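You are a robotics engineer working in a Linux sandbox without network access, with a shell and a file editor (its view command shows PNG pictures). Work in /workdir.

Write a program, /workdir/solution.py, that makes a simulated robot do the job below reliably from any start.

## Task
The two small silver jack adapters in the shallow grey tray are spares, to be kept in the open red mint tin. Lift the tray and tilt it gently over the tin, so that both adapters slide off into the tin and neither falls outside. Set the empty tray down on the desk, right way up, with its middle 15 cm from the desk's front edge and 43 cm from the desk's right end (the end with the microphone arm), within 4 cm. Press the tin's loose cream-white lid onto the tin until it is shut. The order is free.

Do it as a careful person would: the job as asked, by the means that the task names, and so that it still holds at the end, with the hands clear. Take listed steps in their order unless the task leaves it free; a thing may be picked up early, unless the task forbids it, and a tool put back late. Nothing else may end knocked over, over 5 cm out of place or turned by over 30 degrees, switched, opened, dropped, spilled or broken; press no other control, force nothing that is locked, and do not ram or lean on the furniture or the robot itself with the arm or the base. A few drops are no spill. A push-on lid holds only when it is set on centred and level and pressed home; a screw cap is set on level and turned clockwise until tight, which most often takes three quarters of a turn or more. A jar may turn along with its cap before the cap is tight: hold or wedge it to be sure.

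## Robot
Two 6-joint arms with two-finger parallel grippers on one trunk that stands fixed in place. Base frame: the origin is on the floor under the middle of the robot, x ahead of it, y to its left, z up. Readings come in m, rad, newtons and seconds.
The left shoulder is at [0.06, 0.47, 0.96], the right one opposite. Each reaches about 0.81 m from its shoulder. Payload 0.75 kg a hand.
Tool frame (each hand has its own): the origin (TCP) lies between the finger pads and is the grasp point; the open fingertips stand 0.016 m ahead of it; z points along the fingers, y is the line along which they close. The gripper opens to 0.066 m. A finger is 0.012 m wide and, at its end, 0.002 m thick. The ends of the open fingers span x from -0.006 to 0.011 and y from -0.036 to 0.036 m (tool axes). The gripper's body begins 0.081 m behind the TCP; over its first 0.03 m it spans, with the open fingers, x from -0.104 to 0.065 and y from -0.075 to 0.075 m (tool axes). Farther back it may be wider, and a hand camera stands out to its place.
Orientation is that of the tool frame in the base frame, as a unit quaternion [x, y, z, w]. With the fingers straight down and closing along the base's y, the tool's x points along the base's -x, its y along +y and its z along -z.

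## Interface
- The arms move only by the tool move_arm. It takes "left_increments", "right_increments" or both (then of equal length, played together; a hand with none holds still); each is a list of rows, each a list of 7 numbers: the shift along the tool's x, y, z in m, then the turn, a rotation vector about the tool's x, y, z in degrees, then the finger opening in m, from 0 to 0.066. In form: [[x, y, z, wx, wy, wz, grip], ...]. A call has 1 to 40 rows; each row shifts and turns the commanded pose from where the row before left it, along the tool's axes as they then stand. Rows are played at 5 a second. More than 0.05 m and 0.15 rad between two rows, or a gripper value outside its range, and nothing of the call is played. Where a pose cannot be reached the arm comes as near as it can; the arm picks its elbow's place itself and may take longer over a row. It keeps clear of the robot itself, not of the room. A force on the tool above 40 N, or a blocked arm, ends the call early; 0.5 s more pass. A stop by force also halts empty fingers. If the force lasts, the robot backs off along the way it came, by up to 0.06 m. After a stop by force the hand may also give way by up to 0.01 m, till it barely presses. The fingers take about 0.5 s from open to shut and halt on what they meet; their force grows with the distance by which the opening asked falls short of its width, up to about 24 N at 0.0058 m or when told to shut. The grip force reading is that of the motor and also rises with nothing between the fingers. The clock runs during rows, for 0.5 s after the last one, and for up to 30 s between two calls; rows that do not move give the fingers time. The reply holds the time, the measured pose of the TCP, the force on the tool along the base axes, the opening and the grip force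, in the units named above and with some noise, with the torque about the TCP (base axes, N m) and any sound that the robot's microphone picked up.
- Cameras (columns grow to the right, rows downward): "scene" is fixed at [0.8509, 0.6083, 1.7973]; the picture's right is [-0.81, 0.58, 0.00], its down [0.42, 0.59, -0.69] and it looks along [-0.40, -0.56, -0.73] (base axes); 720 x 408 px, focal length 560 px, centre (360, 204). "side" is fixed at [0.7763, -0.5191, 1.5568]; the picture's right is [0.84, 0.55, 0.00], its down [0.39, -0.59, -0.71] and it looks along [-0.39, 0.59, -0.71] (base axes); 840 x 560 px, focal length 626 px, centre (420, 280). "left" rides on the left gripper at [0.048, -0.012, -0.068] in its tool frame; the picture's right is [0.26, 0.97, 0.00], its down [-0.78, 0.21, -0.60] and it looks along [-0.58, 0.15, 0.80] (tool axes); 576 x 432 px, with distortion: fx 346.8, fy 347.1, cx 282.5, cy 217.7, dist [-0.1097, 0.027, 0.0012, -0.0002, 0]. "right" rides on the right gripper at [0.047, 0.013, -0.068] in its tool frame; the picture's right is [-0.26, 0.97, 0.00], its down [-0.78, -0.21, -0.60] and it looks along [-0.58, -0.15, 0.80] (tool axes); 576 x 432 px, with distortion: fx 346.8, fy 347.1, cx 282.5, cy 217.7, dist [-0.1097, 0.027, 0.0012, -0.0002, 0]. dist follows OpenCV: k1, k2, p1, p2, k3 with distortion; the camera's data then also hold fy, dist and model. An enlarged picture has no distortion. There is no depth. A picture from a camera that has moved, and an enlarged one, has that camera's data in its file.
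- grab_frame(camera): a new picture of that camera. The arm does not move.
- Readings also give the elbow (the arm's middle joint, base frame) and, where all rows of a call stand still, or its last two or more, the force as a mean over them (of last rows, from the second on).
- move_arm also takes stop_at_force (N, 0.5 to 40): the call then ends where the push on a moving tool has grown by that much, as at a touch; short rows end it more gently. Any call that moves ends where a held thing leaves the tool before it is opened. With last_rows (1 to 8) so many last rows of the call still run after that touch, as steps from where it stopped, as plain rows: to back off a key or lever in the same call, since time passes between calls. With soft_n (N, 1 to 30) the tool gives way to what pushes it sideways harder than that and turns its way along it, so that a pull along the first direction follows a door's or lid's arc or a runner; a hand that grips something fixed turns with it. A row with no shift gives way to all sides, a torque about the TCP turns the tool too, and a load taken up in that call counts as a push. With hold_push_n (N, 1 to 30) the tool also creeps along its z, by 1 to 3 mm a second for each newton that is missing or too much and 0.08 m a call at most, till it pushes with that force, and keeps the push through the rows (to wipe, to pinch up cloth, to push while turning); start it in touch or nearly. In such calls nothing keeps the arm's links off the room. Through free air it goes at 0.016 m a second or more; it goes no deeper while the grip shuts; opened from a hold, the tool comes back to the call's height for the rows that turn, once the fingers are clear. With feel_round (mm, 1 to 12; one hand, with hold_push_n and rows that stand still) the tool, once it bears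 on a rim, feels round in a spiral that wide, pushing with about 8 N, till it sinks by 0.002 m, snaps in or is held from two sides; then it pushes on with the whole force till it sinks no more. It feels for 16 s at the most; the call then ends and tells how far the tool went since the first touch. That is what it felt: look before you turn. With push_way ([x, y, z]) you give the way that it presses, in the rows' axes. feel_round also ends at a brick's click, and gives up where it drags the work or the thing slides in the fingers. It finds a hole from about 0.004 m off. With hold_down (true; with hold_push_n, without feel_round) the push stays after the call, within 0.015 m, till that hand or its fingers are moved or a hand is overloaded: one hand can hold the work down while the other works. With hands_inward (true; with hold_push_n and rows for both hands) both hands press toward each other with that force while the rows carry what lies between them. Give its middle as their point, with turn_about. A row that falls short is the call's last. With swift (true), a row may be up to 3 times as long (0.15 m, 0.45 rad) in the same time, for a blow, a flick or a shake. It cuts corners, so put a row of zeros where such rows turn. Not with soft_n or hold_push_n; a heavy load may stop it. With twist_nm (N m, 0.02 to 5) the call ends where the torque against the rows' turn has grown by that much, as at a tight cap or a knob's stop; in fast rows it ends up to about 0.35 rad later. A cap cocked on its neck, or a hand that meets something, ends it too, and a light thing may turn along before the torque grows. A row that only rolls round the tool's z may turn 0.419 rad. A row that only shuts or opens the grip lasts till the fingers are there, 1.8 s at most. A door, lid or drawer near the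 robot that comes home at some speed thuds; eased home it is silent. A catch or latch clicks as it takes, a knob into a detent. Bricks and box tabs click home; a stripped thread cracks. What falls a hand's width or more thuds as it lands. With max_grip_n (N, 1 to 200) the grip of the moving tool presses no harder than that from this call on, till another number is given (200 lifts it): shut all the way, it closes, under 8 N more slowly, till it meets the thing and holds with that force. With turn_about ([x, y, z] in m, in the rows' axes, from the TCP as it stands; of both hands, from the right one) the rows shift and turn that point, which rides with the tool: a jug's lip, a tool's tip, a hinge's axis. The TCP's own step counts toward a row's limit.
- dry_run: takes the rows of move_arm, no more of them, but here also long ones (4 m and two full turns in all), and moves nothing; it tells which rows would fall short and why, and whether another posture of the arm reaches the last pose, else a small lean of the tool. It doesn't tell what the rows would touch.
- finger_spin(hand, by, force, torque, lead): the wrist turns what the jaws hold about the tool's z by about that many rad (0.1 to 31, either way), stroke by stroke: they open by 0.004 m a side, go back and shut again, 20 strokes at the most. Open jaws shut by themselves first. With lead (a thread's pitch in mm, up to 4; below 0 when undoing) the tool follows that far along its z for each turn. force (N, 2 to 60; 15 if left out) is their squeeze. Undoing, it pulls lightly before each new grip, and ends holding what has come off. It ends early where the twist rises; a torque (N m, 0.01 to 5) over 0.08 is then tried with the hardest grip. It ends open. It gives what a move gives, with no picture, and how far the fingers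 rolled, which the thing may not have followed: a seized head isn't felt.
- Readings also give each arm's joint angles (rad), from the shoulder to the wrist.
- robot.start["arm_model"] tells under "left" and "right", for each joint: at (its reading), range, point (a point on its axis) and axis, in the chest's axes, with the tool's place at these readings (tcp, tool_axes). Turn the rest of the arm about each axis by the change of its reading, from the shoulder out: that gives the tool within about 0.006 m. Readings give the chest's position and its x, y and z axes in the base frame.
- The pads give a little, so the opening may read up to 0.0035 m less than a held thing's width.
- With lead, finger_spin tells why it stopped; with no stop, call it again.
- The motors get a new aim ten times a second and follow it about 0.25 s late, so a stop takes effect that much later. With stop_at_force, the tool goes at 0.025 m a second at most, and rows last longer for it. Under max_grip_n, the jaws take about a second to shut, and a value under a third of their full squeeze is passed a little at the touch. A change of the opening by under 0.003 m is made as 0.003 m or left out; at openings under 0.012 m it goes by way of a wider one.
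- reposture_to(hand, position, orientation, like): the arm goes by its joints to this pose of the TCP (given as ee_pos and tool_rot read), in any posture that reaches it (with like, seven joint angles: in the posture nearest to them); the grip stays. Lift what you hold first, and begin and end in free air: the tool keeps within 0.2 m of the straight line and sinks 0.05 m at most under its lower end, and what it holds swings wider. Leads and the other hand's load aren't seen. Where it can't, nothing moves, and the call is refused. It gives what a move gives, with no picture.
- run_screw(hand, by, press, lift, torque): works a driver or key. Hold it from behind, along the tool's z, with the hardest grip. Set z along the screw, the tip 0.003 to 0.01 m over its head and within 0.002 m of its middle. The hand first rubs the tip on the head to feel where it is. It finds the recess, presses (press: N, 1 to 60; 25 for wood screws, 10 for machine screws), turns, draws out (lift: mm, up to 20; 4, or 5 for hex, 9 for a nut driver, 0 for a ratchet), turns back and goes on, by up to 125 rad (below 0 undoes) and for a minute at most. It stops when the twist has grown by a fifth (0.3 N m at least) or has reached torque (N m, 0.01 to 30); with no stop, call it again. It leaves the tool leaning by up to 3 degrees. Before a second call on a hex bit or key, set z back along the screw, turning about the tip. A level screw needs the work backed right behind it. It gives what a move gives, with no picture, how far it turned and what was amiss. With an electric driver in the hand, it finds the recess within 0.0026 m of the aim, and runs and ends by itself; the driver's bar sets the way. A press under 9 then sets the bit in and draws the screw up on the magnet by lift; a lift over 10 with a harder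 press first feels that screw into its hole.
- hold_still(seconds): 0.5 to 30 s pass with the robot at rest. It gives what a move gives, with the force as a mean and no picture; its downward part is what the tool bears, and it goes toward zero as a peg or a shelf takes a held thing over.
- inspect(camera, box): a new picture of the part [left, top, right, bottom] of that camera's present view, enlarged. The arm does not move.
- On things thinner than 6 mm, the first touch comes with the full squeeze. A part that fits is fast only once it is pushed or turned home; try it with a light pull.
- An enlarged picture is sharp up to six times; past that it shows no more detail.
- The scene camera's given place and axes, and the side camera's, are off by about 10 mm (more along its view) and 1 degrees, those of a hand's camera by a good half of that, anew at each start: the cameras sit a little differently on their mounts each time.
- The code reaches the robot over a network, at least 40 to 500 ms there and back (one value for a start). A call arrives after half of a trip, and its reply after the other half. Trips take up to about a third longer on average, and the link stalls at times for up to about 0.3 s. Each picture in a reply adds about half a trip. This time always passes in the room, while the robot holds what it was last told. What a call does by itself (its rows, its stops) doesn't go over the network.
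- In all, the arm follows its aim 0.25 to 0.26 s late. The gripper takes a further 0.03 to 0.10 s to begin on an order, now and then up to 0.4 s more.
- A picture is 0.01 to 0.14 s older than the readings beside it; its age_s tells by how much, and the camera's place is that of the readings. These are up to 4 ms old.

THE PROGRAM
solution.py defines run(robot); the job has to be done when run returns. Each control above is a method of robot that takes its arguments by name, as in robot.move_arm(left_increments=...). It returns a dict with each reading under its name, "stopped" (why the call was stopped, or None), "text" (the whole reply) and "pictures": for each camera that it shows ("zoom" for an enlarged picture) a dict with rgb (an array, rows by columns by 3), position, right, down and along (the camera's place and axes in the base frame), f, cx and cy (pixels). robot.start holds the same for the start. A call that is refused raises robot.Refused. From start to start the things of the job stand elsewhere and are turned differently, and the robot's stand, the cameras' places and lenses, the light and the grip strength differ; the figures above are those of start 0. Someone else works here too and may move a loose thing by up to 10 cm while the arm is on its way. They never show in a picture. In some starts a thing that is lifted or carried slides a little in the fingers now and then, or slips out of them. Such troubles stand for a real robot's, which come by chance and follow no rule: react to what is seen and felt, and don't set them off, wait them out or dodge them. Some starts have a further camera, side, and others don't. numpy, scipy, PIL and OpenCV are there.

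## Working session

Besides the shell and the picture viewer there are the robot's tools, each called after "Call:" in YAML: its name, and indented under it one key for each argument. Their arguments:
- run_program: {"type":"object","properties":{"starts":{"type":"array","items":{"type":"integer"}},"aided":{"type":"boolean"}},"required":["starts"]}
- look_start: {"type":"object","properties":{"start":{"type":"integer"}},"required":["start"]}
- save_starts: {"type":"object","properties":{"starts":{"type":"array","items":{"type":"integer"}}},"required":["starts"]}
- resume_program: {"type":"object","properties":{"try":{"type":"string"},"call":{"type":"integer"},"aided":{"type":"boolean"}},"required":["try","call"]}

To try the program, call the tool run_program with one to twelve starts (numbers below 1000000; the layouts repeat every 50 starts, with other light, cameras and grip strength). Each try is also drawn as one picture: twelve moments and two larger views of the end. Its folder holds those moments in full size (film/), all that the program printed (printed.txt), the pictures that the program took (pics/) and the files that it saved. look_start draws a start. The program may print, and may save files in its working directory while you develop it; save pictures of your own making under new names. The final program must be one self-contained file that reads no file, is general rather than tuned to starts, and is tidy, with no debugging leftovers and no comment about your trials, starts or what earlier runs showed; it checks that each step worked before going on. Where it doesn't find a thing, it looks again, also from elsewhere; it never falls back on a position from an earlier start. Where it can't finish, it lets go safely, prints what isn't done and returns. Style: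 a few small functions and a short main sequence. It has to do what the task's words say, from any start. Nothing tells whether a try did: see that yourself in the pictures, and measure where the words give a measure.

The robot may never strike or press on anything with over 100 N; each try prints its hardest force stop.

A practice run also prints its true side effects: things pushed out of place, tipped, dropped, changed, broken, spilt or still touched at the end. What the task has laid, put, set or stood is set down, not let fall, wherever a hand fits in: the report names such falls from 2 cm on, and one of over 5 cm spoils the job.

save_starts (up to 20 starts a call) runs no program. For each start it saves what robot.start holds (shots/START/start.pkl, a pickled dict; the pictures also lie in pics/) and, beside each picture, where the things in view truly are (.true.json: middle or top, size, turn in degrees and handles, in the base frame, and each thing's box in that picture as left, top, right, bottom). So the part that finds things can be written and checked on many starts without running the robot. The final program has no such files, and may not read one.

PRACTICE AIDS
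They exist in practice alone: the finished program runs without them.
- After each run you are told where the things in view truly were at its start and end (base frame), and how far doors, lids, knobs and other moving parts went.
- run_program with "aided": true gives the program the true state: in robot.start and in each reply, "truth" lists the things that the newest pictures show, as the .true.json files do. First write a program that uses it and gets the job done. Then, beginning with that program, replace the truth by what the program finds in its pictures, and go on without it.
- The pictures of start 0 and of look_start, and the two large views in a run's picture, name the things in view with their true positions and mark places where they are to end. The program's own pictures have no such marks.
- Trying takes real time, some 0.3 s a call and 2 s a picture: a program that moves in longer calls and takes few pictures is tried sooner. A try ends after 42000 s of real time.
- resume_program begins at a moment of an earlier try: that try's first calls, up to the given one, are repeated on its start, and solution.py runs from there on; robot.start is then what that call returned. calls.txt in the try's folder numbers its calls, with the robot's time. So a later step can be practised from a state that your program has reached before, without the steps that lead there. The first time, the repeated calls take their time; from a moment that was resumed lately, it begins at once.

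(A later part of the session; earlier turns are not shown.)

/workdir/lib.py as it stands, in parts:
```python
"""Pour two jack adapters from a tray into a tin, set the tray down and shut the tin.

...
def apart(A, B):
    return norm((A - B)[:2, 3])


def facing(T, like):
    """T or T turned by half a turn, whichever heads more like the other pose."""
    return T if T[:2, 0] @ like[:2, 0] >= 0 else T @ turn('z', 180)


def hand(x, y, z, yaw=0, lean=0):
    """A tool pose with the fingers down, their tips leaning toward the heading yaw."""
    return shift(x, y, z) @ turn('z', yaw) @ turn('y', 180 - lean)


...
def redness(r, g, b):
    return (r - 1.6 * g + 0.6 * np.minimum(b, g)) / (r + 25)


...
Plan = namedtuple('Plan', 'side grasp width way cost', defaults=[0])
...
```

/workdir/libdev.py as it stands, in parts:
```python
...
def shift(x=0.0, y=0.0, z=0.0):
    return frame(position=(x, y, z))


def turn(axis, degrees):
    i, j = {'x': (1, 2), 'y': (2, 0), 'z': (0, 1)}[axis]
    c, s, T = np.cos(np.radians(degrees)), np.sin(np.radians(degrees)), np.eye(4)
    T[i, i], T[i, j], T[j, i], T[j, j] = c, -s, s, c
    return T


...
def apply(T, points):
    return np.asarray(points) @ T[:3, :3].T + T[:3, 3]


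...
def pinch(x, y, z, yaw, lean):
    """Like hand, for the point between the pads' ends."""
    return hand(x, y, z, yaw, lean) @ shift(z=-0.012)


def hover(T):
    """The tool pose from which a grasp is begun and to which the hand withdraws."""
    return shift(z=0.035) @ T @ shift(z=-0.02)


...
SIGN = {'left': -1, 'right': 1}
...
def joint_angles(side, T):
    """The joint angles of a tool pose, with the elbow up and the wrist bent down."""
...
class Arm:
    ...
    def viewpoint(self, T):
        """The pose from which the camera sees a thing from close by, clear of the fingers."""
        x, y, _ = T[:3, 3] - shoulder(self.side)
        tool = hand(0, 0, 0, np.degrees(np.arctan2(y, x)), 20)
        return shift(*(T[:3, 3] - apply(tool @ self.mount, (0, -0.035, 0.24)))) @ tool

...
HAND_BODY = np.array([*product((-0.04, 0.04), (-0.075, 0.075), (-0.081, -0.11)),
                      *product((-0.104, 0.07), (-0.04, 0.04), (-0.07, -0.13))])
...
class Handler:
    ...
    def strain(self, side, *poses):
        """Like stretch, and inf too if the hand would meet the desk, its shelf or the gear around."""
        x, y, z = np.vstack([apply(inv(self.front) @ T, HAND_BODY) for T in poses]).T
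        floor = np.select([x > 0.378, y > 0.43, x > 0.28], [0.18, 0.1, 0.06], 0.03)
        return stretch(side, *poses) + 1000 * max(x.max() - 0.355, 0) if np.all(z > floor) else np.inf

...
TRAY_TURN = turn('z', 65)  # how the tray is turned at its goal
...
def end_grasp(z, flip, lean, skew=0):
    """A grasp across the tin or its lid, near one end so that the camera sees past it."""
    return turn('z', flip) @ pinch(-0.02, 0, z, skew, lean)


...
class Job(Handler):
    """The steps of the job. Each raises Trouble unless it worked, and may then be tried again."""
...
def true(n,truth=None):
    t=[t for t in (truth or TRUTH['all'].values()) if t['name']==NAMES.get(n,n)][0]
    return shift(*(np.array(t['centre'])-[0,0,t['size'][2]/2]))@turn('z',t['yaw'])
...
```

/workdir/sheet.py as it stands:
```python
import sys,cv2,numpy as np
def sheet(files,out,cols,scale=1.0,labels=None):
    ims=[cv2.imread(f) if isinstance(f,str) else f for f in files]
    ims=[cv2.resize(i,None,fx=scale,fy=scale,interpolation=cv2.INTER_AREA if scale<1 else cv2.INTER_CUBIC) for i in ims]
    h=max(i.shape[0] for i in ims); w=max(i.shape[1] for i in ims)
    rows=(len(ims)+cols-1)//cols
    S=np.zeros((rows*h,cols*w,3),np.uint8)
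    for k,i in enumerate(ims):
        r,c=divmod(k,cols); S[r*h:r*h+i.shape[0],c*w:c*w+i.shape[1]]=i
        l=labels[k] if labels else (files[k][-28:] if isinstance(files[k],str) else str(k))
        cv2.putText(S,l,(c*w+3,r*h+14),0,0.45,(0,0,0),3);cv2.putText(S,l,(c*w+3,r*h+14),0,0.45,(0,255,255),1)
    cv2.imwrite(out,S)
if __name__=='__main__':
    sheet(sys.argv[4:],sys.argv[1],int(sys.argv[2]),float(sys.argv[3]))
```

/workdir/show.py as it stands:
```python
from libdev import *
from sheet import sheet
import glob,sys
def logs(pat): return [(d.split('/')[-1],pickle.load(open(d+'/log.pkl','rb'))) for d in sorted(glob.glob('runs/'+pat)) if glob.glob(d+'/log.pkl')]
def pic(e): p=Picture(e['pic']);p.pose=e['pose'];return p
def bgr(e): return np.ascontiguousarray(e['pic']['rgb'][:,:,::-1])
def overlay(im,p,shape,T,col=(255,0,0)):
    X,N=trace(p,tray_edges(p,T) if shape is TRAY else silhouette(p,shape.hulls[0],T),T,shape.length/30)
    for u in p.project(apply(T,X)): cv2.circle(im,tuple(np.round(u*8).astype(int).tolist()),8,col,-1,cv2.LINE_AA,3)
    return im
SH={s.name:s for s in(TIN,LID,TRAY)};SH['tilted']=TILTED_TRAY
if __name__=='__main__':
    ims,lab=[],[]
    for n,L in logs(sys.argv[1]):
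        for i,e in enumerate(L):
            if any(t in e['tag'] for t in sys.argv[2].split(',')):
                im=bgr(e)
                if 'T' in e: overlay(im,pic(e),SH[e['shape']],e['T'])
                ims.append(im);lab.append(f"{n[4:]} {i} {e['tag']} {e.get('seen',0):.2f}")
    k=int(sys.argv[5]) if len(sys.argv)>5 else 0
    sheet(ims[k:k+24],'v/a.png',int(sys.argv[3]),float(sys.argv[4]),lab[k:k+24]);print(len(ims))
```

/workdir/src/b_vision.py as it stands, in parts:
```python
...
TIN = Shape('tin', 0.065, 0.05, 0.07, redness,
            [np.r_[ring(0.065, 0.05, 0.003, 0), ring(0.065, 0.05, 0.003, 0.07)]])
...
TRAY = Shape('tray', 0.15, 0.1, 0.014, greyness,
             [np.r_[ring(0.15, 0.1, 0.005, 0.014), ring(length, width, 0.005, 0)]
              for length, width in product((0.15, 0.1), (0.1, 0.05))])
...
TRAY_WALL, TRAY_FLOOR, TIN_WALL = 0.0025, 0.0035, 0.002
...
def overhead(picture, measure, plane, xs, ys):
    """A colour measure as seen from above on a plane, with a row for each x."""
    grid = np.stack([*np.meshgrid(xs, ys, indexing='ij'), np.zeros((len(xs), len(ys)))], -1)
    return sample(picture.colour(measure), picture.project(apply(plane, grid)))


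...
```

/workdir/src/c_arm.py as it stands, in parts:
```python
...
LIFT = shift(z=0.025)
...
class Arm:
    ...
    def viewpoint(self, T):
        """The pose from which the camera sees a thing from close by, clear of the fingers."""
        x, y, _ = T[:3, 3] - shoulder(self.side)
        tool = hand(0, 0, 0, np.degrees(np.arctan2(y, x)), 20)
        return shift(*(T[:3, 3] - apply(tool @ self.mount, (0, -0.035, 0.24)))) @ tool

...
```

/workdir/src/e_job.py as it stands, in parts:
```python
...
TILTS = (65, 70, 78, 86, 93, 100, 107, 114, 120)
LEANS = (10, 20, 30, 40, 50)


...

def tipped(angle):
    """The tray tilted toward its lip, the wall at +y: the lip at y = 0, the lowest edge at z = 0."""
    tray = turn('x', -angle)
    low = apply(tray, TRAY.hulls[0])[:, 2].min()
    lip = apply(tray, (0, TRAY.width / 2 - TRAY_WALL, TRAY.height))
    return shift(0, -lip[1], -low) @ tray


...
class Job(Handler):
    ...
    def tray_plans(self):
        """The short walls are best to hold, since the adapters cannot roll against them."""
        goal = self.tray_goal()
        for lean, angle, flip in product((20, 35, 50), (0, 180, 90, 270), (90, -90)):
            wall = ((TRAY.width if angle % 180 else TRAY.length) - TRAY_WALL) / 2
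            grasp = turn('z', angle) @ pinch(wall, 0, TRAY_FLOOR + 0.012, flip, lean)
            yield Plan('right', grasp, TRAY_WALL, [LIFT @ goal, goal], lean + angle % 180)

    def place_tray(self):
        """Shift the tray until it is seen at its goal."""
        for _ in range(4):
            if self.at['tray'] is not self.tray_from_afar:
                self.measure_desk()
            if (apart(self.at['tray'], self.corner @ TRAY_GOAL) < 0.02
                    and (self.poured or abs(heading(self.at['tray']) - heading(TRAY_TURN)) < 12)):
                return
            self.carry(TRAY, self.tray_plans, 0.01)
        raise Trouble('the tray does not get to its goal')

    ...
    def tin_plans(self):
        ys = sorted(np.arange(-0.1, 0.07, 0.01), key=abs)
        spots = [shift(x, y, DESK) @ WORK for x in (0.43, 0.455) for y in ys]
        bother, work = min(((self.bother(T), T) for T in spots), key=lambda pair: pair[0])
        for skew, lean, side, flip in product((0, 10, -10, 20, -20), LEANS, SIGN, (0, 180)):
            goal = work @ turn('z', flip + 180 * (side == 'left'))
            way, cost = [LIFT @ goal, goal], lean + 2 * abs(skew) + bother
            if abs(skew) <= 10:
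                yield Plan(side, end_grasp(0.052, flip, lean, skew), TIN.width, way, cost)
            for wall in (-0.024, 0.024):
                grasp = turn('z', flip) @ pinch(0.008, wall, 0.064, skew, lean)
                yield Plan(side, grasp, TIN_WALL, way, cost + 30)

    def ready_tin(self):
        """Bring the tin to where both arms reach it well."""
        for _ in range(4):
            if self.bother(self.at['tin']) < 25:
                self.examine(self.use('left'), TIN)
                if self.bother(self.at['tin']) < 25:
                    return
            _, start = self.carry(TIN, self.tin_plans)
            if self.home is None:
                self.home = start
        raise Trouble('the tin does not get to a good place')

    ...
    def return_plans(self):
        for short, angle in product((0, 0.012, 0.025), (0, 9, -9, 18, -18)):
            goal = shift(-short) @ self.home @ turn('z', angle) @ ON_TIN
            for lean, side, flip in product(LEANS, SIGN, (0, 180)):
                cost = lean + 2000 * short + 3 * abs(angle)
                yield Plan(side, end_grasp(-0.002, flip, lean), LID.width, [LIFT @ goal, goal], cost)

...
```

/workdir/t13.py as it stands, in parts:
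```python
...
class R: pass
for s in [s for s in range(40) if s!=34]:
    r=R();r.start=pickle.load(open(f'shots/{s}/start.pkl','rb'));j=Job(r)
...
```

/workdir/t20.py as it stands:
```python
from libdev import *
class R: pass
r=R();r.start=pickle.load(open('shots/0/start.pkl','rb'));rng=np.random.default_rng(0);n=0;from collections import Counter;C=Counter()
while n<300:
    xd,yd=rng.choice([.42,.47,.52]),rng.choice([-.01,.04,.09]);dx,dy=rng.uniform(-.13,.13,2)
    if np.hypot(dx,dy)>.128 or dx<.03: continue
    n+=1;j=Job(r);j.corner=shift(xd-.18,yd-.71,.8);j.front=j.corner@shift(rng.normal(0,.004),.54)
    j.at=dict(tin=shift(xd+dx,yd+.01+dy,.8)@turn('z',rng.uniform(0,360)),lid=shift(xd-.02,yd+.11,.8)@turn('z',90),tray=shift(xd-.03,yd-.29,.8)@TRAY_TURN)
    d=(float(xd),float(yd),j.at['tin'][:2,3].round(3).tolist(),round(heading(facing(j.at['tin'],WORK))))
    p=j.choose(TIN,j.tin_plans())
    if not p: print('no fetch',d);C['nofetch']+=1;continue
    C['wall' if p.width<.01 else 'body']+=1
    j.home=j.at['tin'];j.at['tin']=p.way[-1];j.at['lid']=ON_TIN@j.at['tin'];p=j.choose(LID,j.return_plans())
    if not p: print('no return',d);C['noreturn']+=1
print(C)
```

```bash
cd /workdir; cat > t21.py <<'E'
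from libdev import *
class R: pass
r=R();r.start=pickle.load(open('shots/0/start.pkl','rb'))
for xd,yd,(x,y),h in [(0.52, -0.01, [0.591, 0.067], 49),(0.52, -0.01, [0.644, 0.012], 58),(0.52, 0.09, [0.638, 0.117], 66)]:
    j=Job(r);j.corner=shift(xd-.18,yd-.71,.8);j.front=j.corner@shift(0,.54)
    j.at=dict(tin=shift(x,y,.8)@turn('z',h),lid=shift(xd-.02,yd+.11,.8)@turn('z',90),tray=shift(xd-.03,yd-.29,.8)@TRAY_TURN);T=j.at['tin']
    print([round(min(99,j.strain(s,j.arms[s].viewpoint(T)))) for s in SIGN])
    for lean in(40,50,60,70):
        for G in (end_grasp(.052,0,lean),pinch(0.008,-.024,.064,0,lean)): print(lean,joint_angles('right',T@G).round(),joint_angles('right',hover(T@G)).round(),j.strain('right',T@G),round(apply(T@G,HAND_BODY)[:,2].min()-.8,3))
E
python3 t21.py
```

```text
[0, 99]
40 [44. 67. 25.  4. 49. -6.] [44. 58. 32.  4. 50. -6.] inf 0.07
40 [42. 73. 11.  5. 56. -8.] [42. 68. 11.  5. 61. -8.] inf 0.082
50 [ 44.  57.  49.   9.  24. -11.] [ 44.  50.  54.   9.  26. -11.] 13.428259511621484 0.051
50 [ 42.  72.  18.   8.  41. -11.] [ 42.  59.  33.   9.  38. -12.] inf 0.063
60 [ 44.  55.  60.  39.   7. -42.] [ 44.  47.  67.  34.   8. -36.] inf 0.032
60 [ 42.  62.  43.  23.  16. -25.] [ 42.  53.  52.  23.  16. -26.] 18.94378651920023 0.044
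70 [  44.   55.   66.  157.   12. -159.] [  44.   47.   74.  155.   12. -157.] inf 0.014
70 [  42.   61.   52.  113.    7. -115.] [  41.   52.   61.  114.    8. -117.] inf 0.026
[18, 99]
40 [ 35.  74.  11.  17.  59. -27.] [ 34.  69.  11.  17.  63. -26.] inf 0.07
40 [ 34.  73.  11.  18.  60. -28.] [ 33.  68.  11.  17.  64. -27.] inf 0.082
50 [ 34.  62.  39.  32.  36. -43.] [ 33.  54.  46.  32.  37. -43.] 22.662421984907233 0.051
50 [ 33.  75.  11.  25.  49. -34.] [ 32.  71.  11.  24.  54. -32.] inf 0.063
60 [ 33.  59.  52.  63.  24. -74.] [ 32.  51.  59.  61.  25. -72.] 9.916429776912018 0.032
60 [ 32.  73.  21.  41.  36. -49.] [ 31.  61.  37.  45.  33. -54.] inf 0.044
70 [  32.   59.   59.  102.   25. -113.] [  31.   51.   66.  101.   25. -112.] inf 0.014
70 [ 31.  68.  38.  76.  26. -84.] [ 31.  58.  49.  80.  26. -89.] inf 0.026
[0, 99]
40 [ 41.  74.  11.  19.  59. -30.] [ 40.  70.  11.  18.  63. -29.] inf 0.07
40 [ 40.  73.  11.  19.  60. -30.] [ 40.  69.  11.  19.  64. -29.] inf 0.082
50 [ 40.  76.  11.  27.  49. -36.] [ 39.  72.  11.  26.  53. -34.] inf 0.051
50 [ 39.  75.  11.  27.  50. -36.] [ 38.  71.  11.  26.  54. -35.] inf 0.063
60 [ 39.  79.  11.  38.  39. -46.] [ 38.  75.  11.  36.  43. -43.] inf 0.032
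60 [ 38.  78.  11.  38.  41. -46.] [ 38.  74.  11.  36.  44. -43.] inf 0.044
70 [ 38.  82.  11.  56.  32. -62.] [ 38.  78.  11.  52.  35. -57.] inf 0.014
70 [ 38.  81.  11.  55.  33. -61.] [ 37.  77.  11.  51.  36. -56.] inf 0.026
```

```bash
cd /workdir; python3 - <<'E'
p='src/c_arm.py';s=open(p).read()
s=s.replace("tool = hand(0, 0, 0, np.degrees(np.arctan2(y, x)), 20)","tool = hand(0, 0, 0, np.degrees(np.arctan2(y, x)), np.interp(np.hypot(x, y), (0.66, 0.78), (20, 35)))")
open(p,'w').write(s)
p='src/e_job.py';s=open(p).read()
s=s.replace('''def tipped(angle):''','''def wall_grasp(shape, thickness, z, wall, flip, lean):
    """A pinch of the middle of the wall that lies at the heading wall."""
    across = shape.width if wall % 180 else shape.length
    return turn('z', wall) @ pinch((across - thickness) / 2, 0, z, flip, lean)


def tipped(angle):''')
a=s.index("        for lean, angle, flip in product((20, 35, 50)");b=s.index("    def place_tray")
s=s[:a]+'''        for lean, wall, flip in product((20, 35, 50), WALLS, (90, -90)):
            grasp = wall_grasp(TRAY, TRAY_WALL, TRAY_FLOOR + 0.012, wall, flip, lean)
            yield Plan('right', grasp, TRAY_WALL, [LIFT @ goal, goal], lean + wall % 180)

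'''+s[b:]
a=s.index("        for skew, lean, side, flip in product(");b=s.index("    def ready_tin")
s=s[:a]+'''        for skew, lean, side, goal in product((0, 12, -12), LEANS, SIGN, (work, work @ turn('z', 180))):
            way, cost = [LIFT @ goal, goal], lean + 2 * abs(skew) + bother
            for flip in (0, 180):
                yield Plan(side, end_grasp(0.052, flip, lean, skew), TIN.width, way, cost)
            for wall, flip in product(WALLS, (90 + skew, -90 + skew)):
                yield Plan(side, wall_grasp(TIN, TIN_WALL, 0.062, wall, flip, lean), TIN_WALL, way, cost + 40)

'''+s[b:]
s=s.replace("LEANS = (10, 20, 30, 40, 50)","LEANS = (10, 20, 30, 40, 50)\nWALLS = (0, 90, 180, 270)")
s=s.replace("product((0, 0.012, 0.025), (0, 9, -9, 18, -18))","product((0, 0.012, 0.024, 0.034), (0, 10, -10, 20, -20))")
open(p,'w').write(s)
E
./mk.sh log; time python3 t20.py; sed -i 's/if s!=34/if s not in(34,29)/' t13.py; python3 t13.py 2>&1| cut -c1-130 | awk 'NR<=2||NR>=29'
```

```text
Counter({'body': 286, 'wall': 14})
0 tray 20 999 ('left', 50, 90, [0.43, -0.0])  pour [0, 0] True True  back ('left', 50, np.float64(0.0), 10) 0.9
1 tray 20 999 ('right', 40, 40, [0.43, -0.0])  pour [0, 0] True True  back ('right', 40, np.float64(0.0), 0) 0.3
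28 tray 20 999 ('left', 30, 30, [0.43, -0.0])  pour [0, 0] True True  back ('left', 30, np.float64(0.0), 0) 0.1
30 tray 20 999 ('left', 20, 20, [0.43, -0.0])  pour [0, 0] True True  back ('left', 20, np.float64(0.0), 0) 0.1
31 tray 20 999 ('left', 30, 30, [0.43, -0.0])  pour [0, 0] True True  back ('left', 30, np.float64(0.0), 0) 0.1
32 tray 20 999 ('left', 20, 20, [0.43, -0.0])  pour [0, 0] True True  back ('left', 20, np.float64(0.0), 0) 0.1
33 tray 20 999 ('left', 20, 20, [0.43, -0.0])  pour [0, 0] True True  back ('left', 20, np.float64(0.0), 0) 0.1
35 tray 20 9 ('left', 20, 20, [0.43, -0.0])  pour [0, 0] True True  back ('left', 20, np.float64(0.0), 0) 0.1
36 tray 20 999 ('left', 40, 80, [0.43, -0.0])  pour [0, 0] True True  back ('right', 50, np.float64(0.0), 0) 0.6
37 tray 20 999 ('left', 20, 20, [0.43, -0.0])  pour [0, 0] True True  back ('left', 20, np.float64(0.0), 0) 0.1
38 tray 20 999 ('left', 30, 70, [0.43, -0.0])  pour [0, 0] True True  back ('left', 30, np.float64(0.012), 0) 0.2
39 tray 20 999 ('left', 20, 20, [0.43, -0.0])  pour [0, 0] True True  back ('right', 20, np.float64(0.0), 0) 0.1
real	0m51.358s
user	0m51.519s
sys	0m0.036s
```

```bash
cd /workdir; cat > t22.py <<'E'
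from show import *
ims=[];lab=[]
for n,L in logs('0[12]*'):
    for i,e in enumerate(L):
        if e['tag']!='marks' or not e.get('last'): continue
        ad=[x for x in e['last'] if x['name']=='jack adapter']
        if len(ad)!=2 and e['seen']: continue
        p=pic(e);T=e['T'];tt=facing(true('tray',e['truth'].values()),T)
        xs,ys=np.arange(-0.06,0.06,0.001),np.arange(-0.036,0.036,0.001)
        im=np.nan_to_num(overhead(p,darkness,T@shift(z=.008),xs,ys))
        l=cv2.morphologyEx(im,cv2.MORPH_TOPHAT,np.ones((7,7)));m=xs[np.nonzero(l>.2)[0]]
        l2=cv2.morphologyEx(im,cv2.MORPH_TOPHAT,np.ones((15,15)));m2=xs[np.nonzero(l2>.2)[0]]
        f=lambda m:'%4d mean %3.0f mid %3.0f'%(len(m),m.mean()*1000,np.percentile(m,[2,98]).mean()*1000) if len(m) else '   0'
        print(n,i,[round(apply(inv(tt),x['centre'])[0]*1000) for x in ad if apart(shift(*x['centre']),tt)<.08],f(m),'|',f(m2))
        ims.append(cv2.resize(np.hstack([np.clip(np.exp(-im)-40,0,255),(l>.2)*255,(l2>.2)*255]).astype(np.uint8),None,fx=2,fy=2)[:,:,None].repeat(3,2));lab.append(n[2:]+' %d'%i)
sheet(ims[-16:],'v/a.png',4,.8,lab[-16:])
E
python3 t22.py | tail -32
```

```text
014_start3 56 [22, 25]   15 mean -22 mid -17 |  794 mean -38 mid -27
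014_start3 59 [-8, -5]  166 mean -28 mid -30 |  964 mean -25 mid -29
014_start3 62 [-48, -44]  153 mean  16 mid  13 | 1179 mean  -5 mid   8
014_start3 65 [-37, -33]  145 mean -39 mid -37 | 1015 mean -25 mid -28
014_start3 68 [-34, -30]  231 mean -46 mid -42 | 1308 mean -27 mid -28
014_start3 71 [-42, -38]  127 mean  -2 mid  -0 | 1049 mean -22 mid  -1
015_start3 5 [-16, 9]  558 mean  -3 mid  -4 |  854 mean  -4 mid  -4
015_start3 33 []    0 |    0
016_start3 5 [-16, 9]  532 mean  -3 mid  -4 |  837 mean  -3 mid  -4
016_start3 28 []    0 |    0
019_start0 5 [-16, 9]  426 mean  -3 mid  -4 |  652 mean  -4 mid  -5
019_start12 5 [-16, 9]  511 mean  -4 mid  -4 |  824 mean  -4 mid  -4
019_start12 28 []    0 |    0
019_start18 5 [-16, 9]  468 mean  -4 mid  -4 |  698 mean  -2 mid  -4
019_start20 5 [-16, 9]  514 mean  -2 mid  -4 |  808 mean  -3 mid  -4
019_start36 5 [-16, 9]  536 mean  -5 mid  -4 |  824 mean  -4 mid  -4
019_start36 29 []    0 |    0
019_start6 5 [-16, 9]  600 mean  -6 mid  -8 |  928 mean  -7 mid  -8
019_start6 31 []    0 |    0
019_start6 36 []    0 |    0
028_start0 5 [-16, 9]  401 mean  -4 mid  -4 |  633 mean  -4 mid  -5
028_start0 12 [-16, 9]  407 mean  -5 mid  -4 |  625 mean  -4 mid  -4
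028_start0 17 [-15, 10]  485 mean  -6 mid  -7 |  821 mean  -6 mid  -7
028_start18 5 [-16, 9]  441 mean  -9 mid  -7 |  700 mean  -7 mid  -8
028_start18 12 [-16, 9]  478 mean  -8 mid  -7 |  700 mean  -6 mid  -7
028_start18 17 [-24, 3]  480 mean -12 mid -12 |  733 mean -11 mid -12
028_start18 22 [-10, 5]  486 mean  -5 mid  -2 |  650 mean  -4 mid  -2
028_start18 27 [-10, 6]  411 mean  -6 mid  -4 |  528 mean  -7 mid  -4
028_start20 5 [-16, 9]  528 mean  -7 mid  -8 |  822 mean  -7 mid  -8
028_start20 12 [-16, 9]  517 mean  -3 mid  -5 |  804 mean  -4 mid  -4
028_start20 17 [-16, 9]  599 mean  -7 mid  -8 |  911 mean  -6 mid  -8
028_start20 46 []    0 |    0
```

View /workdir/v/a.png

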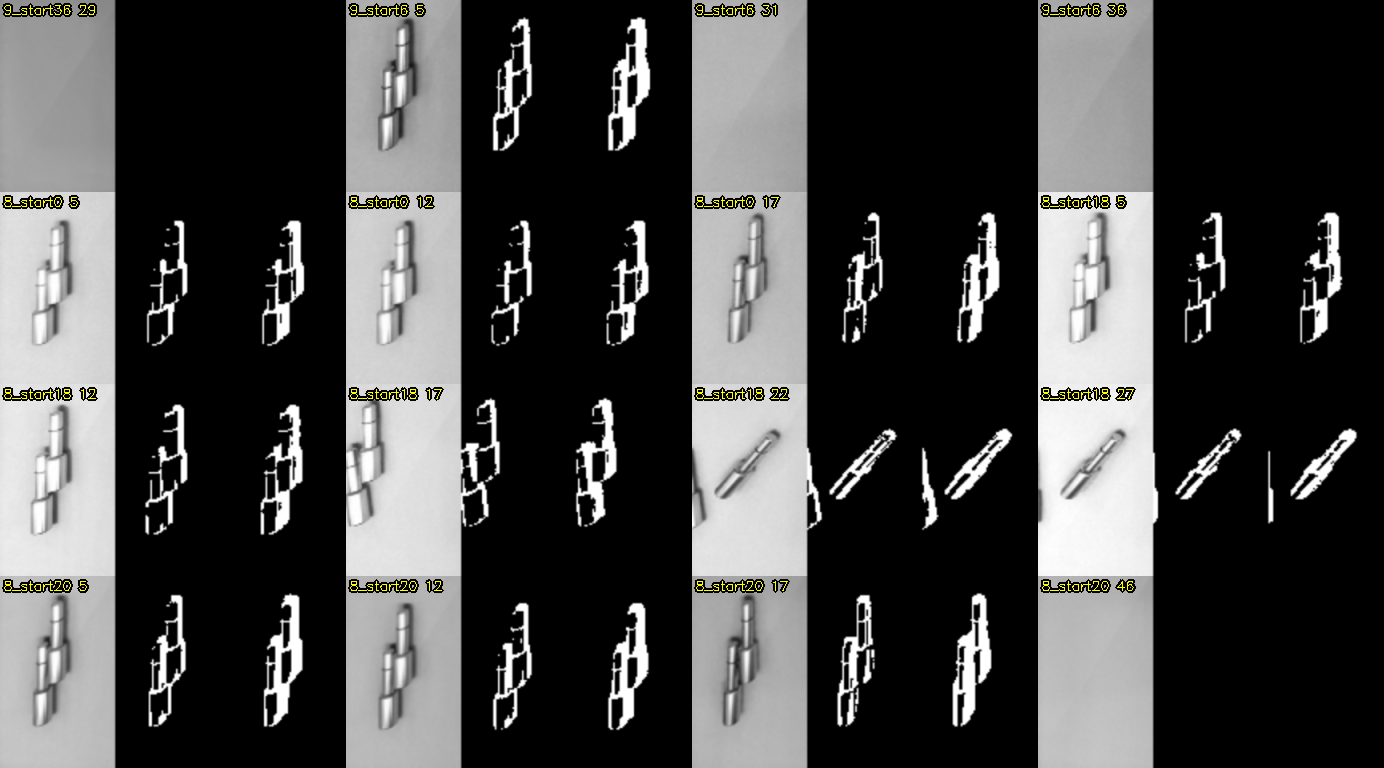

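```bash
cd /workdir; grep -h "POUR \(72\|98\|113\)" runs/01[5679]*/trace.txt | cut -c1-120; cat > t22.py <<'E'
from show import *
ims=[];lab=[]
for n,L in logs('0[12]*'):
    if n<'015': continue
    for i,e in enumerate(L):
        if not(e['tag']=='marks' or (e['tag']=='examine' and e['shape']=='tray')) or not e.get('last'): continue
        ad=[x for x in e['last'] if x['name']=='jack adapter']
        p=pic(e);T=e['T'];tt=facing(true('tray',e['truth'].values()),T)
        xs,ys=np.arange(-0.06,0.06,0.001),np.arange(-0.046,0.046,0.001)
        im=np.nan_to_num(overhead(p,darkness,T@shift(z=.008),xs,ys))
        l=cv2.morphologyEx(im,cv2.MORPH_TOPHAT,np.ones((7,1)));m=xs[np.nonzero(l>.15)[0]]
        d=np.abs(im-np.median(im,0));d=cv2.morphologyEx(d,cv2.MORPH_CLOSE,np.ones((7,7)));m2=xs[np.nonzero(d>.2)[0]]
        f=lambda m:'%4d mean %3.0f mid %3.0f'%(len(m),m.mean()*1000,np.percentile(m,[2,98]).mean()*1000) if len(m) else '   0'
        print(n[1:],i,e['tag'][:2],[(apply(inv(tt),x['centre'])[:2]*1000).round().astype(int).tolist() for x in ad if apart(shift(*x['centre']),tt)<.08],f(m),'|',f(m2))
        ims.append(cv2.resize(np.hstack([np.clip(np.exp(-im)-40,0,255),(l>.15)*255,(d>.2)*255]).astype(np.uint8),None,fx=2,fy=2)[:,:,None].repeat(3,2));lab.append(n[2:]+' %d'%i)
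sheet(ims[-12:],'v/a.png',3,.8,lab[-12:])
E
python3 t22.py | tail -42
```

```text
174 POUR 72 74 tin 442,0 lip -1,-13 gap 10 ad ['-20,-20,90', '7,-23,97']
185 POUR 98 99 tin 442,-1 lip 3,-13 gap 8 ad ['-17,-18,86', '-1,10,8']
191 POUR 113 114 tin 441,-1 lip 4,-15 gap 8 ad ['-4,-5,8', '-1,9,8']
116 POUR 72 74 tin 446,36 lip -1,-15 gap 9 ad ['-19,-21,89', '9,-24,96']
127 POUR 98 99 tin 443,29 lip 11,-13 gap 10 ad ['-8,-15,87', '-2,11,8']
139 POUR 113 114 tin 443,35 lip 4,-17 gap 10 ad ['0,-12,8', '-5,11,8']
99 POUR 72 76 tin 448,72 lip 0,-17 gap 15 ad ['-15,-21,94', '12,-26,101']
114 POUR 98 100 tin 448,72 lip 2,-13 gap 9 ad ['-14,-16,87', '15,-14,93']
120 POUR 113 115 tin 446,69 lip 5,-16 gap 9 ad ['7,-3,8', '-1,17,8']
96 POUR 72 68 tin 445,32 lip 18,16 gap 32 ad ['-0,7,111', '29,6,119']
107 POUR 72 73 tin 452,68 lip 1,-14 gap 7 ad ['-18,-18,87', '12,-22,93']
121 POUR 98 99 tin 446,60 lip 12,-17 gap 7 ad ['-6,-19,84', '3,5,8']
130 POUR 113 114 tin 446,60 lip 12,-20 gap 8 ad ['3,-10,8', '4,7,8']
109 POUR 72 71 tin 441,-11 lip 4,-10 gap 7 ad ['-16,-16,87', '13,-20,93']
120 POUR 98 98 tin 441,-11 lip 5,-11 gap 5 ad ['-14,-15,82', '3,17,8']
127 POUR 113 113 tin 441,-11 lip 6,-12 gap 2 ad ['3,-15,8', '3,17,8']
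19_start12 13 ex [[-16, 0], [9, -9]]  153 mean  -7 mid  -3 | 1264 mean  -1 mid  -3
19_start12 28 ma []    0 |    0
19_start18 5 ma [[-16, 0], [9, -9]]  123 mean  -9 mid  -3 |  813 mean  -1 mid  -4
19_start18 6 ex [[-16, 0], [9, -9]]  161 mean -14 mid  -8 | 1115 mean -17 mid -13
19_start18 13 ex [[-16, 0], [9, -9]]  154 mean -11 mid -12 |  888 mean  -6 mid -12
19_start20 5 ma [[-16, 0], [9, -9]]  140 mean -10 mid  -4 | 1152 mean  -2 mid  -4
19_start20 6 ex [[-16, 0], [9, -9]]  147 mean  -3 mid   8 | 1618 mean   9 mid  10
19_start20 16 ex [[-16, 0], [9, -9]]  129 mean  -7 mid  -3 | 1269 mean  -1 mid  -2
19_start20 24 ex [[1, 22]]   26 mean -13 mid -12 |  536 mean  -3 mid   0
19_start20 29 ex [[1, 22]]   27 mean  -9 mid  -9 |  451 mean   0 mid   4
19_start36 5 ma [[-16, 0], [9, -9]]  134 mean -11 mid  -4 | 1288 mean  -2 mid  -4
19_start36 6 ex [[-16, 0], [9, -9]]  161 mean  -1 mid   9 | 1311 mean   3 mid  10
19_start36 14 ex [[-16, 0], [9, -9]]  153 mean  -8 mid  -3 | 1279 mean  -2 mid  -3
19_start36 29 ma []    0 |    0
19_start6 5 ma [[-16, 0], [9, -9]]  153 mean -12 mid  -7 | 1271 mean  -5 mid  -7
19_start6 6 ex [[-16, 0], [9, -9]]  143 mean  -5 mid  -3 | 1415 mean  -1 mid  -0
19_start6 16 ex [[-16, 0], [9, -9]]  136 mean  -6 mid  -3 | 1435 mean  -1 mid   0
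19_start6 31 ma []    0 |    0
19_start6 32 ex []    0 |   18 mean -57 mid -57
19_start6 36 ma []    0 |    0
28_start0 5 ma [[-16, 0], [9, -9]]  111 mean  -8 mid  -3 |  652 mean  -4 mid  -4
28_start0 6 ex [[-16, 0], [9, -9]]  145 mean -12 mid  -4 | 1053 mean -13 mid -10
28_start0 12 ma [[-16, 0], [9, -9]]  106 mean  -8 mid  -3 |  577 mean  -3 mid  -5
28_start0 13 ex [[-16, 0], [9, -9]]  157 mean -15 mid  -5 |  999 mean -15 mid  -8
28_start0 17 ma [[-15, 3], [10, -7]]  128 mean -15 mid  -7 | 1057 mean  -3 mid  -6
28_start18 5 ma [[-16, 0], [9, -9]]  126 mean -12 mid  -7 |  713 mean  -5 mid  -6
28_start18 6 ex [[-16, 0], [9, -9]]  172 mean -12 mid  -3 |  998 mean -13 mid -13
28_start18 12 ma [[-16, 0], [9, -9]]  130 mean -14 mid  -7 |  723 mean  -4 mid  -6
28_start18 13 ex [[-16, 0], [9, -9]]  179 mean -15 mid  -4 |  991 mean -13 mid -11
28_start18 17 ma [[-24, -21], [3, -30]]  156 mean -14 mid -11 |  758 mean -15 mid -11
28_start18 18 ex [[-24, -21], [3, -30]]  205 mean -21 mid -11 |  878 mean -18 mid -13
28_start18 22 ma [[-10, -1], [5, -38]]  375 mean  -7 mid  -0 |  999 mean  -4 mid  -0
28_start18 23 ex [[-10, -1], [5, -38]]  426 mean -10 mid -14 | 1434 mean  -7 mid -14
28_start18 27 ma [[-10, -1], [6, -43]]  338 mean  -8 mid  -7 | 1066 mean  -3 mid  -0
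28_start18 28 ex [[-10, -1], [6, -43]]  395 mean -10 mid -11 | 1383 mean  -8 mid -14
28_start20 5 ma [[-16, 0], [9, -9]]  136 mean -13 mid  -8 | 1204 mean  -6 mid  -8
28_start20 6 ex [[-16, 0], [9, -9]]  151 mean   0 mid   9 | 1547 mean   9 mid   9
28_start20 12 ma [[-16, 0], [9, -9]]  134 mean -11 mid  -4 | 1164 mean  -2 mid  -4
28_start20 13 ex [[-16, 0], [9, -9]]  128 mean  -6 mid   6 | 1672 mean   6 mid   7
28_start20 17 ma [[-16, -2], [9, -11]]  139 mean -16 mid  -8 | 1166 mean  -3 mid   0
28_start20 21 ex [[-16, -2], [9, -11]]  115 mean  -8 mid   8 | 1469 mean   8 mid   8
28_start20 46 ma []    3 mean -60 mid -60 |   35 mean -53 mid -51
```

View /workdir/v/a.png

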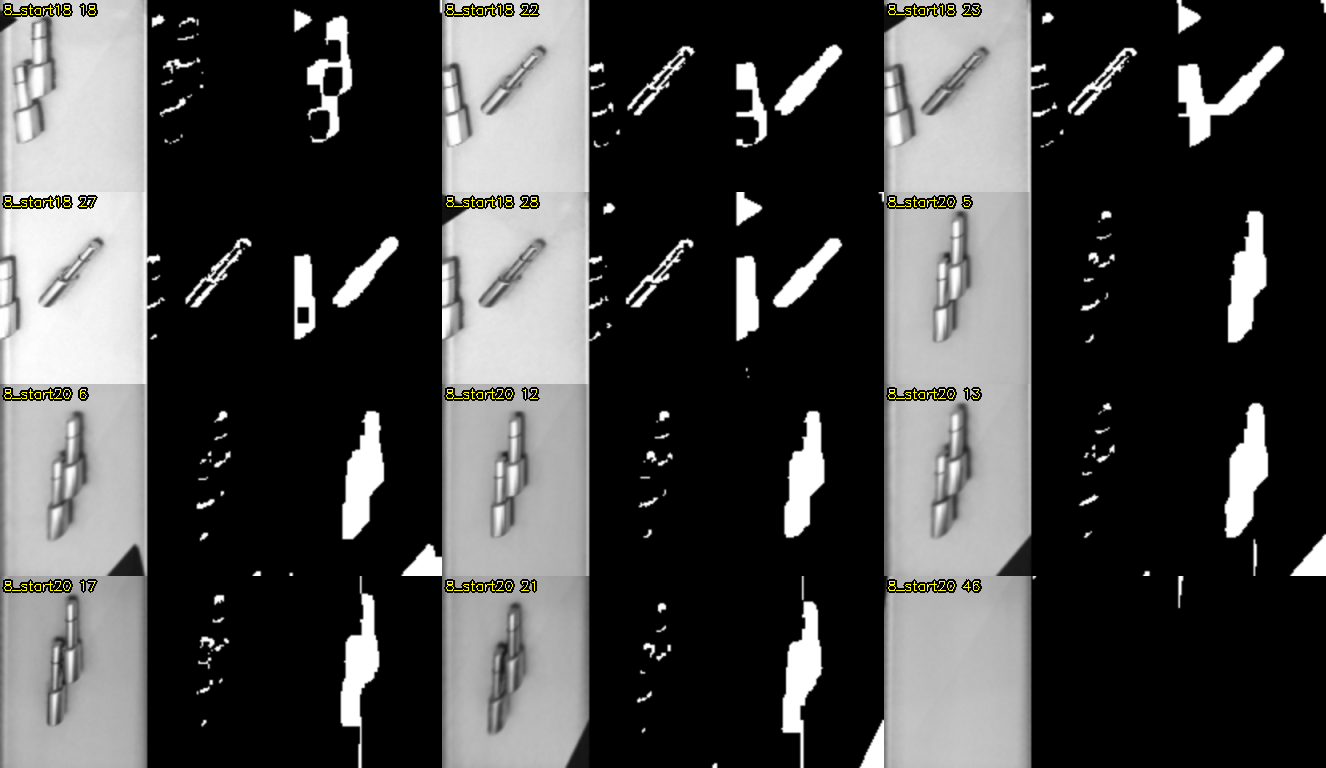

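```bash
cd /workdir; grep -n "try_lid" runs/019_start36/moves.txt | cut -c1-90; grep -n "try_lid" runs/028_start20/moves.txt | cut -c1-90; ls runs/019_start36/pics | tail -32 | tr '\n' ' '; grep -n "grab_frame" runs/019_start36/calls.txt | tail -9
```

```text
150:214 l take<g<try_lid pose 447.7,84.9,949.0 cmd-pose 2,-0,-5 F [-17, 12, -3] q [39, 32,
155:221 l lift<try_lid<shut_tin pose 443.1,74.2,908.8 cmd-pose 3,-1,20 F [6, -5, -6] q [40
163:230 l set_fingers<put<try_lid pose 444.4,75.1,885.9 cmd-pose 0,2,-8 F [2, -1, 1] q [40
165:232 l put<try_lid<shut_tin pose 442.7,83.1,918.5 cmd-pose 3,-1,21 F [1, -1, -9] q [39,
215:295 l take<g<try_lid pose 449.6,84.3,951.0 cmd-pose 2,0,-6 F [-4, 3, 3] q [39, 32, 0, 
220:302 l lift<try_lid<shut_tin pose 444.8,75.4,909.4 cmd-pose 2,-3,21 F [2, -2, -9] q [40
229:312 l set_fingers<put<try_lid pose 447.6,75.1,884.0 cmd-pose -1,3,-11 F [3, -2, 0] q [
231:314 l put<try_lid<shut_tin pose 445.7,82.0,917.9 cmd-pose 2,-0,20 F [3, -4, -7] q [39,
154:238 l take<g<try_lid pose 426.5,35.6,943.3 cmd-pose 2,-1,-1 F [-19, 19, -5] q [44, 36,
159:245 l lift<try_lid<shut_tin pose 424.4,26.5,911.3 cmd-pose 2,-3,22 F [7, -7, -6] q [45
168:255 l set_fingers<put<try_lid pose 427.2,24.2,886.6 cmd-pose -2,2,-10 F [1, 0, 0] q [4
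170:257 l put<try_lid<shut_tin pose 424.9,32.9,917.7 cmd-pose 3,-1,22 F [-2, 1, -9] q [44,
289_zoom.json 289_zoom.png 290_zoom.json 290_zoom.png 296_zoom.json 296_zoom.png 297_zoom.json 297_zoom.png 330_left.json 330_left.png 331_zoom.json 331_zoom.png 333_zoom.json 333_zoom.png 337_left.json 337_left.png 341_left.json 341_left.png 356_right.json 356_right.png 357_zoom.json 357_zoom.png 359_zoom.json 359_zoom.png 385_right.json 385_right.png 386_zoom.json 386_zoom.png 388_right.json 388_right.png 389_zoom.json 389_zoom.png 219:219 285.5 s grab_frame
222:222 288.4 s grab_frame
237:237 310.4 s grab_frame
293:293 371.0 s grab_frame
300:300 379.5 s grab_frame
303:303 382.4 s grab_frame
317:317 403.6 s grab_frame
345:345 438.9 s grab_frame
348:348 440.5 s grab_frame
```

```bash
cd /workdir; ls runs/019_start36/pics/*_left.png | tail -7; ls runs/028_start20/pics/*_left.png | tail -5; python3 - <<'E'
import cv2,glob
from sheet import sheet
f=sorted(glob.glob('runs/019_start36/pics/*_left.png'))[-6:]+sorted(glob.glob('runs/028_start20/pics/*_left.png'))[-4:-2]
sheet([cv2.imread(x) for x in f],'v/a.png',4,.58,[x[-12:] for x in f])
E
```

```text
runs/019_start36/pics/244_left.png
runs/019_start36/pics/251_left.png
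runs/019_start36/pics/254_left.png
runs/019_start36/pics/271_left.png
runs/019_start36/pics/330_left.png
runs/019_start36/pics/337_left.png
runs/019_start36/pics/341_left.png
runs/028_start20/pics/269_left.png
runs/028_start20/pics/277_left.png
runs/028_start20/pics/280_left.png
runs/028_start20/pics/294_left.png
runs/028_start20/pics/319_left.png
```

View /workdir/v/a.png

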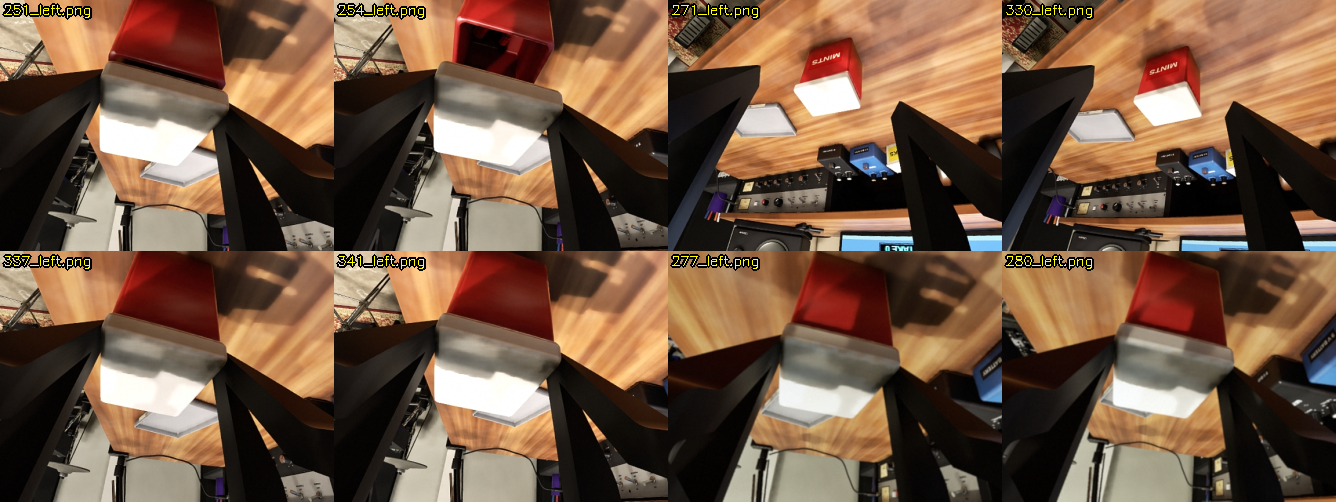

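```bash
cd /workdir; cat > t23.py <<'E'
from lib import *
import glob,json,re
for d in sorted(glob.glob('runs/0[1-9]*_start*')):
    if not glob.glob(d+'/moves.txt'): continue
    f=sorted(glob.glob(d+'/pics/*_left.png'),key=lambda x:int(re.findall(r'(\d+)_left',x)[0]))
    for a,b in zip(f,f[1:]):
        n=[int(re.findall(r'(\d+)_left',x)[0]) for x in(a,b)]
        if n[1]-n[0]>6: continue
        A,B=[cv2.GaussianBlur(cv2.imread(x)[:,:,::-1].astype(np.float32),(0,0),.7) for x in(a,b)]
        ra,rb=[redness(*cv2.split(x))>.3 for x in(A,B)]
        if ra.sum()<12000: continue
        q=np.abs(np.log((A[...,0]+10)/(B[...,0]+10)))
        print(d[5:],n,ra.sum(),'iou %.2f'%((ra&rb).sum()/(ra|rb).sum()),'area %.2f'%(rb.sum()/ra.sum()),'same',[round(float((q[ra]<t).mean()),2) for t in(.1,.2,.3)],'light %.2f'%(B[...,0][rb].sum()/A[...,0][ra].sum()))
E
python3 t23.py
```

```text
016_start3 [203, 207] 14632 iou 0.00 area 0.47 same [0.26, 0.48, 0.68] light 0.53
016_start3 [285, 290] 19623 iou 0.69 area 0.97 same [0.14, 0.26, 0.37] light 1.02
016_start3 [386, 391] 19311 iou 0.87 area 1.02 same [0.48, 0.77, 0.88] light 1.03
019_start12 [173, 177] 17727 iou 0.07 area 0.84 same [0.09, 0.17, 0.29] light 0.96
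019_start12 [177, 180] 14958 iou 0.80 area 0.98 same [0.72, 0.87, 0.92] light 1.00
019_start12 [208, 211] 13434 iou 0.00 area 0.23 same [0.27, 0.49, 0.66] light 0.22
019_start12 [299, 302] 28432 iou 0.86 area 0.92 same [0.71, 0.83, 0.94] light 1.03
019_start18 [120, 123] 14569 iou 0.22 area 1.02 same [0.29, 0.59, 0.77] light 0.94
019_start18 [144, 147] 14548 iou 0.23 area 0.25 same [0.46, 0.61, 0.69] light 0.23
019_start18 [159, 162] 13841 iou 0.21 area 0.28 same [0.34, 0.58, 0.75] light 0.23
019_start18 [173, 177] 13873 iou 0.21 area 0.27 same [0.4, 0.68, 0.78] light 0.27
019_start36 [184, 187] 14188 iou 0.00 area 0.03 same [0.22, 0.47, 0.68] light 0.02
019_start36 [251, 254] 21994 iou 0.75 area 0.87 same [0.05, 0.16, 0.28] light 0.84
019_start36 [337, 341] 20715 iou 0.95 area 1.00 same [0.42, 0.62, 0.83] light 1.18
019_start6 [221, 224] 13159 iou 0.00 area 0.33 same [0.26, 0.5, 0.67] light 0.32
019_start6 [299, 303] 26622 iou 0.92 area 0.98 same [0.4, 0.76, 0.95] light 0.97
028_start20 [208, 211] 12245 iou 0.00 area 0.11 same [0.36, 0.59, 0.73] light 0.11
028_start20 [277, 280] 27219 iou 0.89 area 0.91 same [0.65, 0.8, 0.94] light 1.05
```

```bash
cd /workdir; grep "examine tin\|took tin\|take tin" runs/019_start36/trace.txt | cut -c1-130; tail -22 runs/019_start36/trace.txt | cut -c1-150; echo; cat runs/01[5-9]*/trace.txt runs/028*/trace.txt | grep "examine \(tin\|lid\)" | awk '{print $4,$6,$NF}' | sed 's/\/[^ ]*//' | sort -t' ' -k2 | awk '{printf "%s %s %s;  ",$1,$2,$3} NR%4==0{print ""}' | tail -14
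```

```text
29 #10 examine tin 0.92 574,70,797/1,1,-152 G -13,3,-3 E 8,-2,-3/1
33 #11 examine tin 0.93 572,80,799/-3,-2,29 G -11,-17,-1 E 4,9,-1/2
35 #12 take tin 0.52 565,87,807/-3,-3,30 G -7,7,8 E -3,16,7/3
42 took tin right lean 50 to 445,80,800/0,0,75
63 #13 examine tin 0.91 461,64,797/2,1,-105 G -8,11,-3 E 8,-4,-3/2
158 #30 examine tin 0.94 448,58,797/2,0,-99 G -7,11,-3 E 8,-3,-3/1
268 SOUND heard: snap
270 touch left 1,-1,-1 12
282 touch left 2,-1,4 15
290 move TROUBLE the left arm stopped: stopped in row 1 (left hand): the force on the tool passed its limit at 40 N (the readings are from after the s
290 press 36 stopped in row 1 (left hand): the force on the tool passed its limit at 40 N (the readings are from after the stop); the commanded pose i
294 #49 examine lid 0.96 449,54,869/-2,-1,83 G 2,-0,-1 E 6,-1,-1/1
296 #50 take lid 0.97 444,52,862/-1,-0,83 G -5,-2,-7 E 1,-3,-8/1
299 grip left 0.052
299 took lid left lean 20 to 
311 touch left 1,-1,-0 9
314 ==== STEP shut_tin True [('tin', '445,53,800', -99), ('lid', '445,53,870', -99)]
318 #51 examine lid 0.95 447,63,870/-4,1,84 G 1,-1,0 E 2,10,0/3
320 #52 take lid 0.77 439,62,861/-4,1,84 G -8,-0,-9 E -6,10,-9/3
328 grip right 0.0524
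328 took lid right lean 50 to 572,80,870/0,0,29
340 touch right 0,0,11 6
346 #53 examine lid 0.69 668,55,877/-2,0,13 G -15,-4,7 E 88,-11,7/-15
349 #54 examine lid 0.69 668,55,877/-2,0,13 G -15,-3,7 E 88,-11,7/-15
350 take TROUBLE the lid is out of reach
350 take TROUBLE the lid is out of reach
350 take TROUBLE the lid is out of reach
350 ==== STEP return_tin False [('tin', '580,66,800', -152), ('lid', '580,66,870', -152)]

lid 436,40,868 6,-2,-2/0;  lid 438,36,867 6,-2,-3/0;  tin 439,39,794 5,-4,-6/1;  tin 439,39,794 5,-4,-6/1;  
lid 441,37,869 6,-3,-2/0;  lid 443,30,855 -0,9,-15/1;  lid 444,-18,862 2,-7,-8/-3;  tin 445,-7,797 6,-5,-3/1;  
tin 446,-2,794 9,1,-6/-2;  lid 446,-3,869 5,-2,-2/1;  lid 446,33,854 -1,9,-16/0;  lid 446,54,868 6,-1,-2/2;  
lid 447,-5,864 7,5,-6/-1;  tin 447,25,807 3,5,-4/-46;  tin 447,30,795 3,-1,-5/5;  tin 447,32,797 8,-5,-3/0;  
tin 447,37,784 3,8,-16/1;  lid 447,55,868 7,-0,-2/2;  lid 447,63,870 2,10,0/3;  tin 448,58,797 8,-3,-3/1;  
lid 449,209,786 -1,9,-14/1;  tin 449,21,806 7,-3,-6/-49;  lid 449,54,869 6,-1,-1/1;  tin 449,81,784 3,8,-16/1;  
tin 450,-5,797 8,-4,-3/0;  lid 450,-5,866 7,-3,-5/-2;  tin 450,-8,793 8,1,-7/-1;  lid 450,209,785 0,9,-15/1;  
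tin 451,-5,797 7,-5,-3/0;  tin 451,-8,793 8,1,-7/-1;  tin 452,18,806 4,-3,-6/-31;  tin 452,58,795 5,-4,-5/-1;  
lid 453,101,793 3,1,-7/-2;  lid 454,103,791 3,2,-9/-2;  tin 454,31,797 7,-5,-3/1;  lid 455,148,797 5,-2,-3/0;  
lid 455,148,798 5,-2,-2/0;  lid 456,148,797 6,-2,-3/0;  lid 460,57,854 0,8,-16/1;  tin 461,64,797 8,-4,-3/2;  
tin 468,60,785 2,8,-15/1;  lid 500,100,793 0,0,-7/0;  lid 500,100,793 0,0,-7/0;  lid 500,152,795 1,2,-5/5;  
lid 500,152,795 1,2,-5/5;  lid 506,199,796 6,-1,-4/1;  lid 507,199,797 7,-1,-3/1;  lid 558,77,860 4,-4,-10/-2;  
tin 565,73,793 4,-4,-7/-2;  tin 568,74,793 8,-3,-7/-2;  tin 572,80,799 4,9,-1/2;  tin 574,70,797 8,-2,-3/1;  
tin 588,-17,794 2,-2,-6/-3;  tin 625,41,792 3,-3,-8/-0;  lid 668,55,877 88,-11,7/-15;  lid 668,55,877 88,-11,7/-15;  
```

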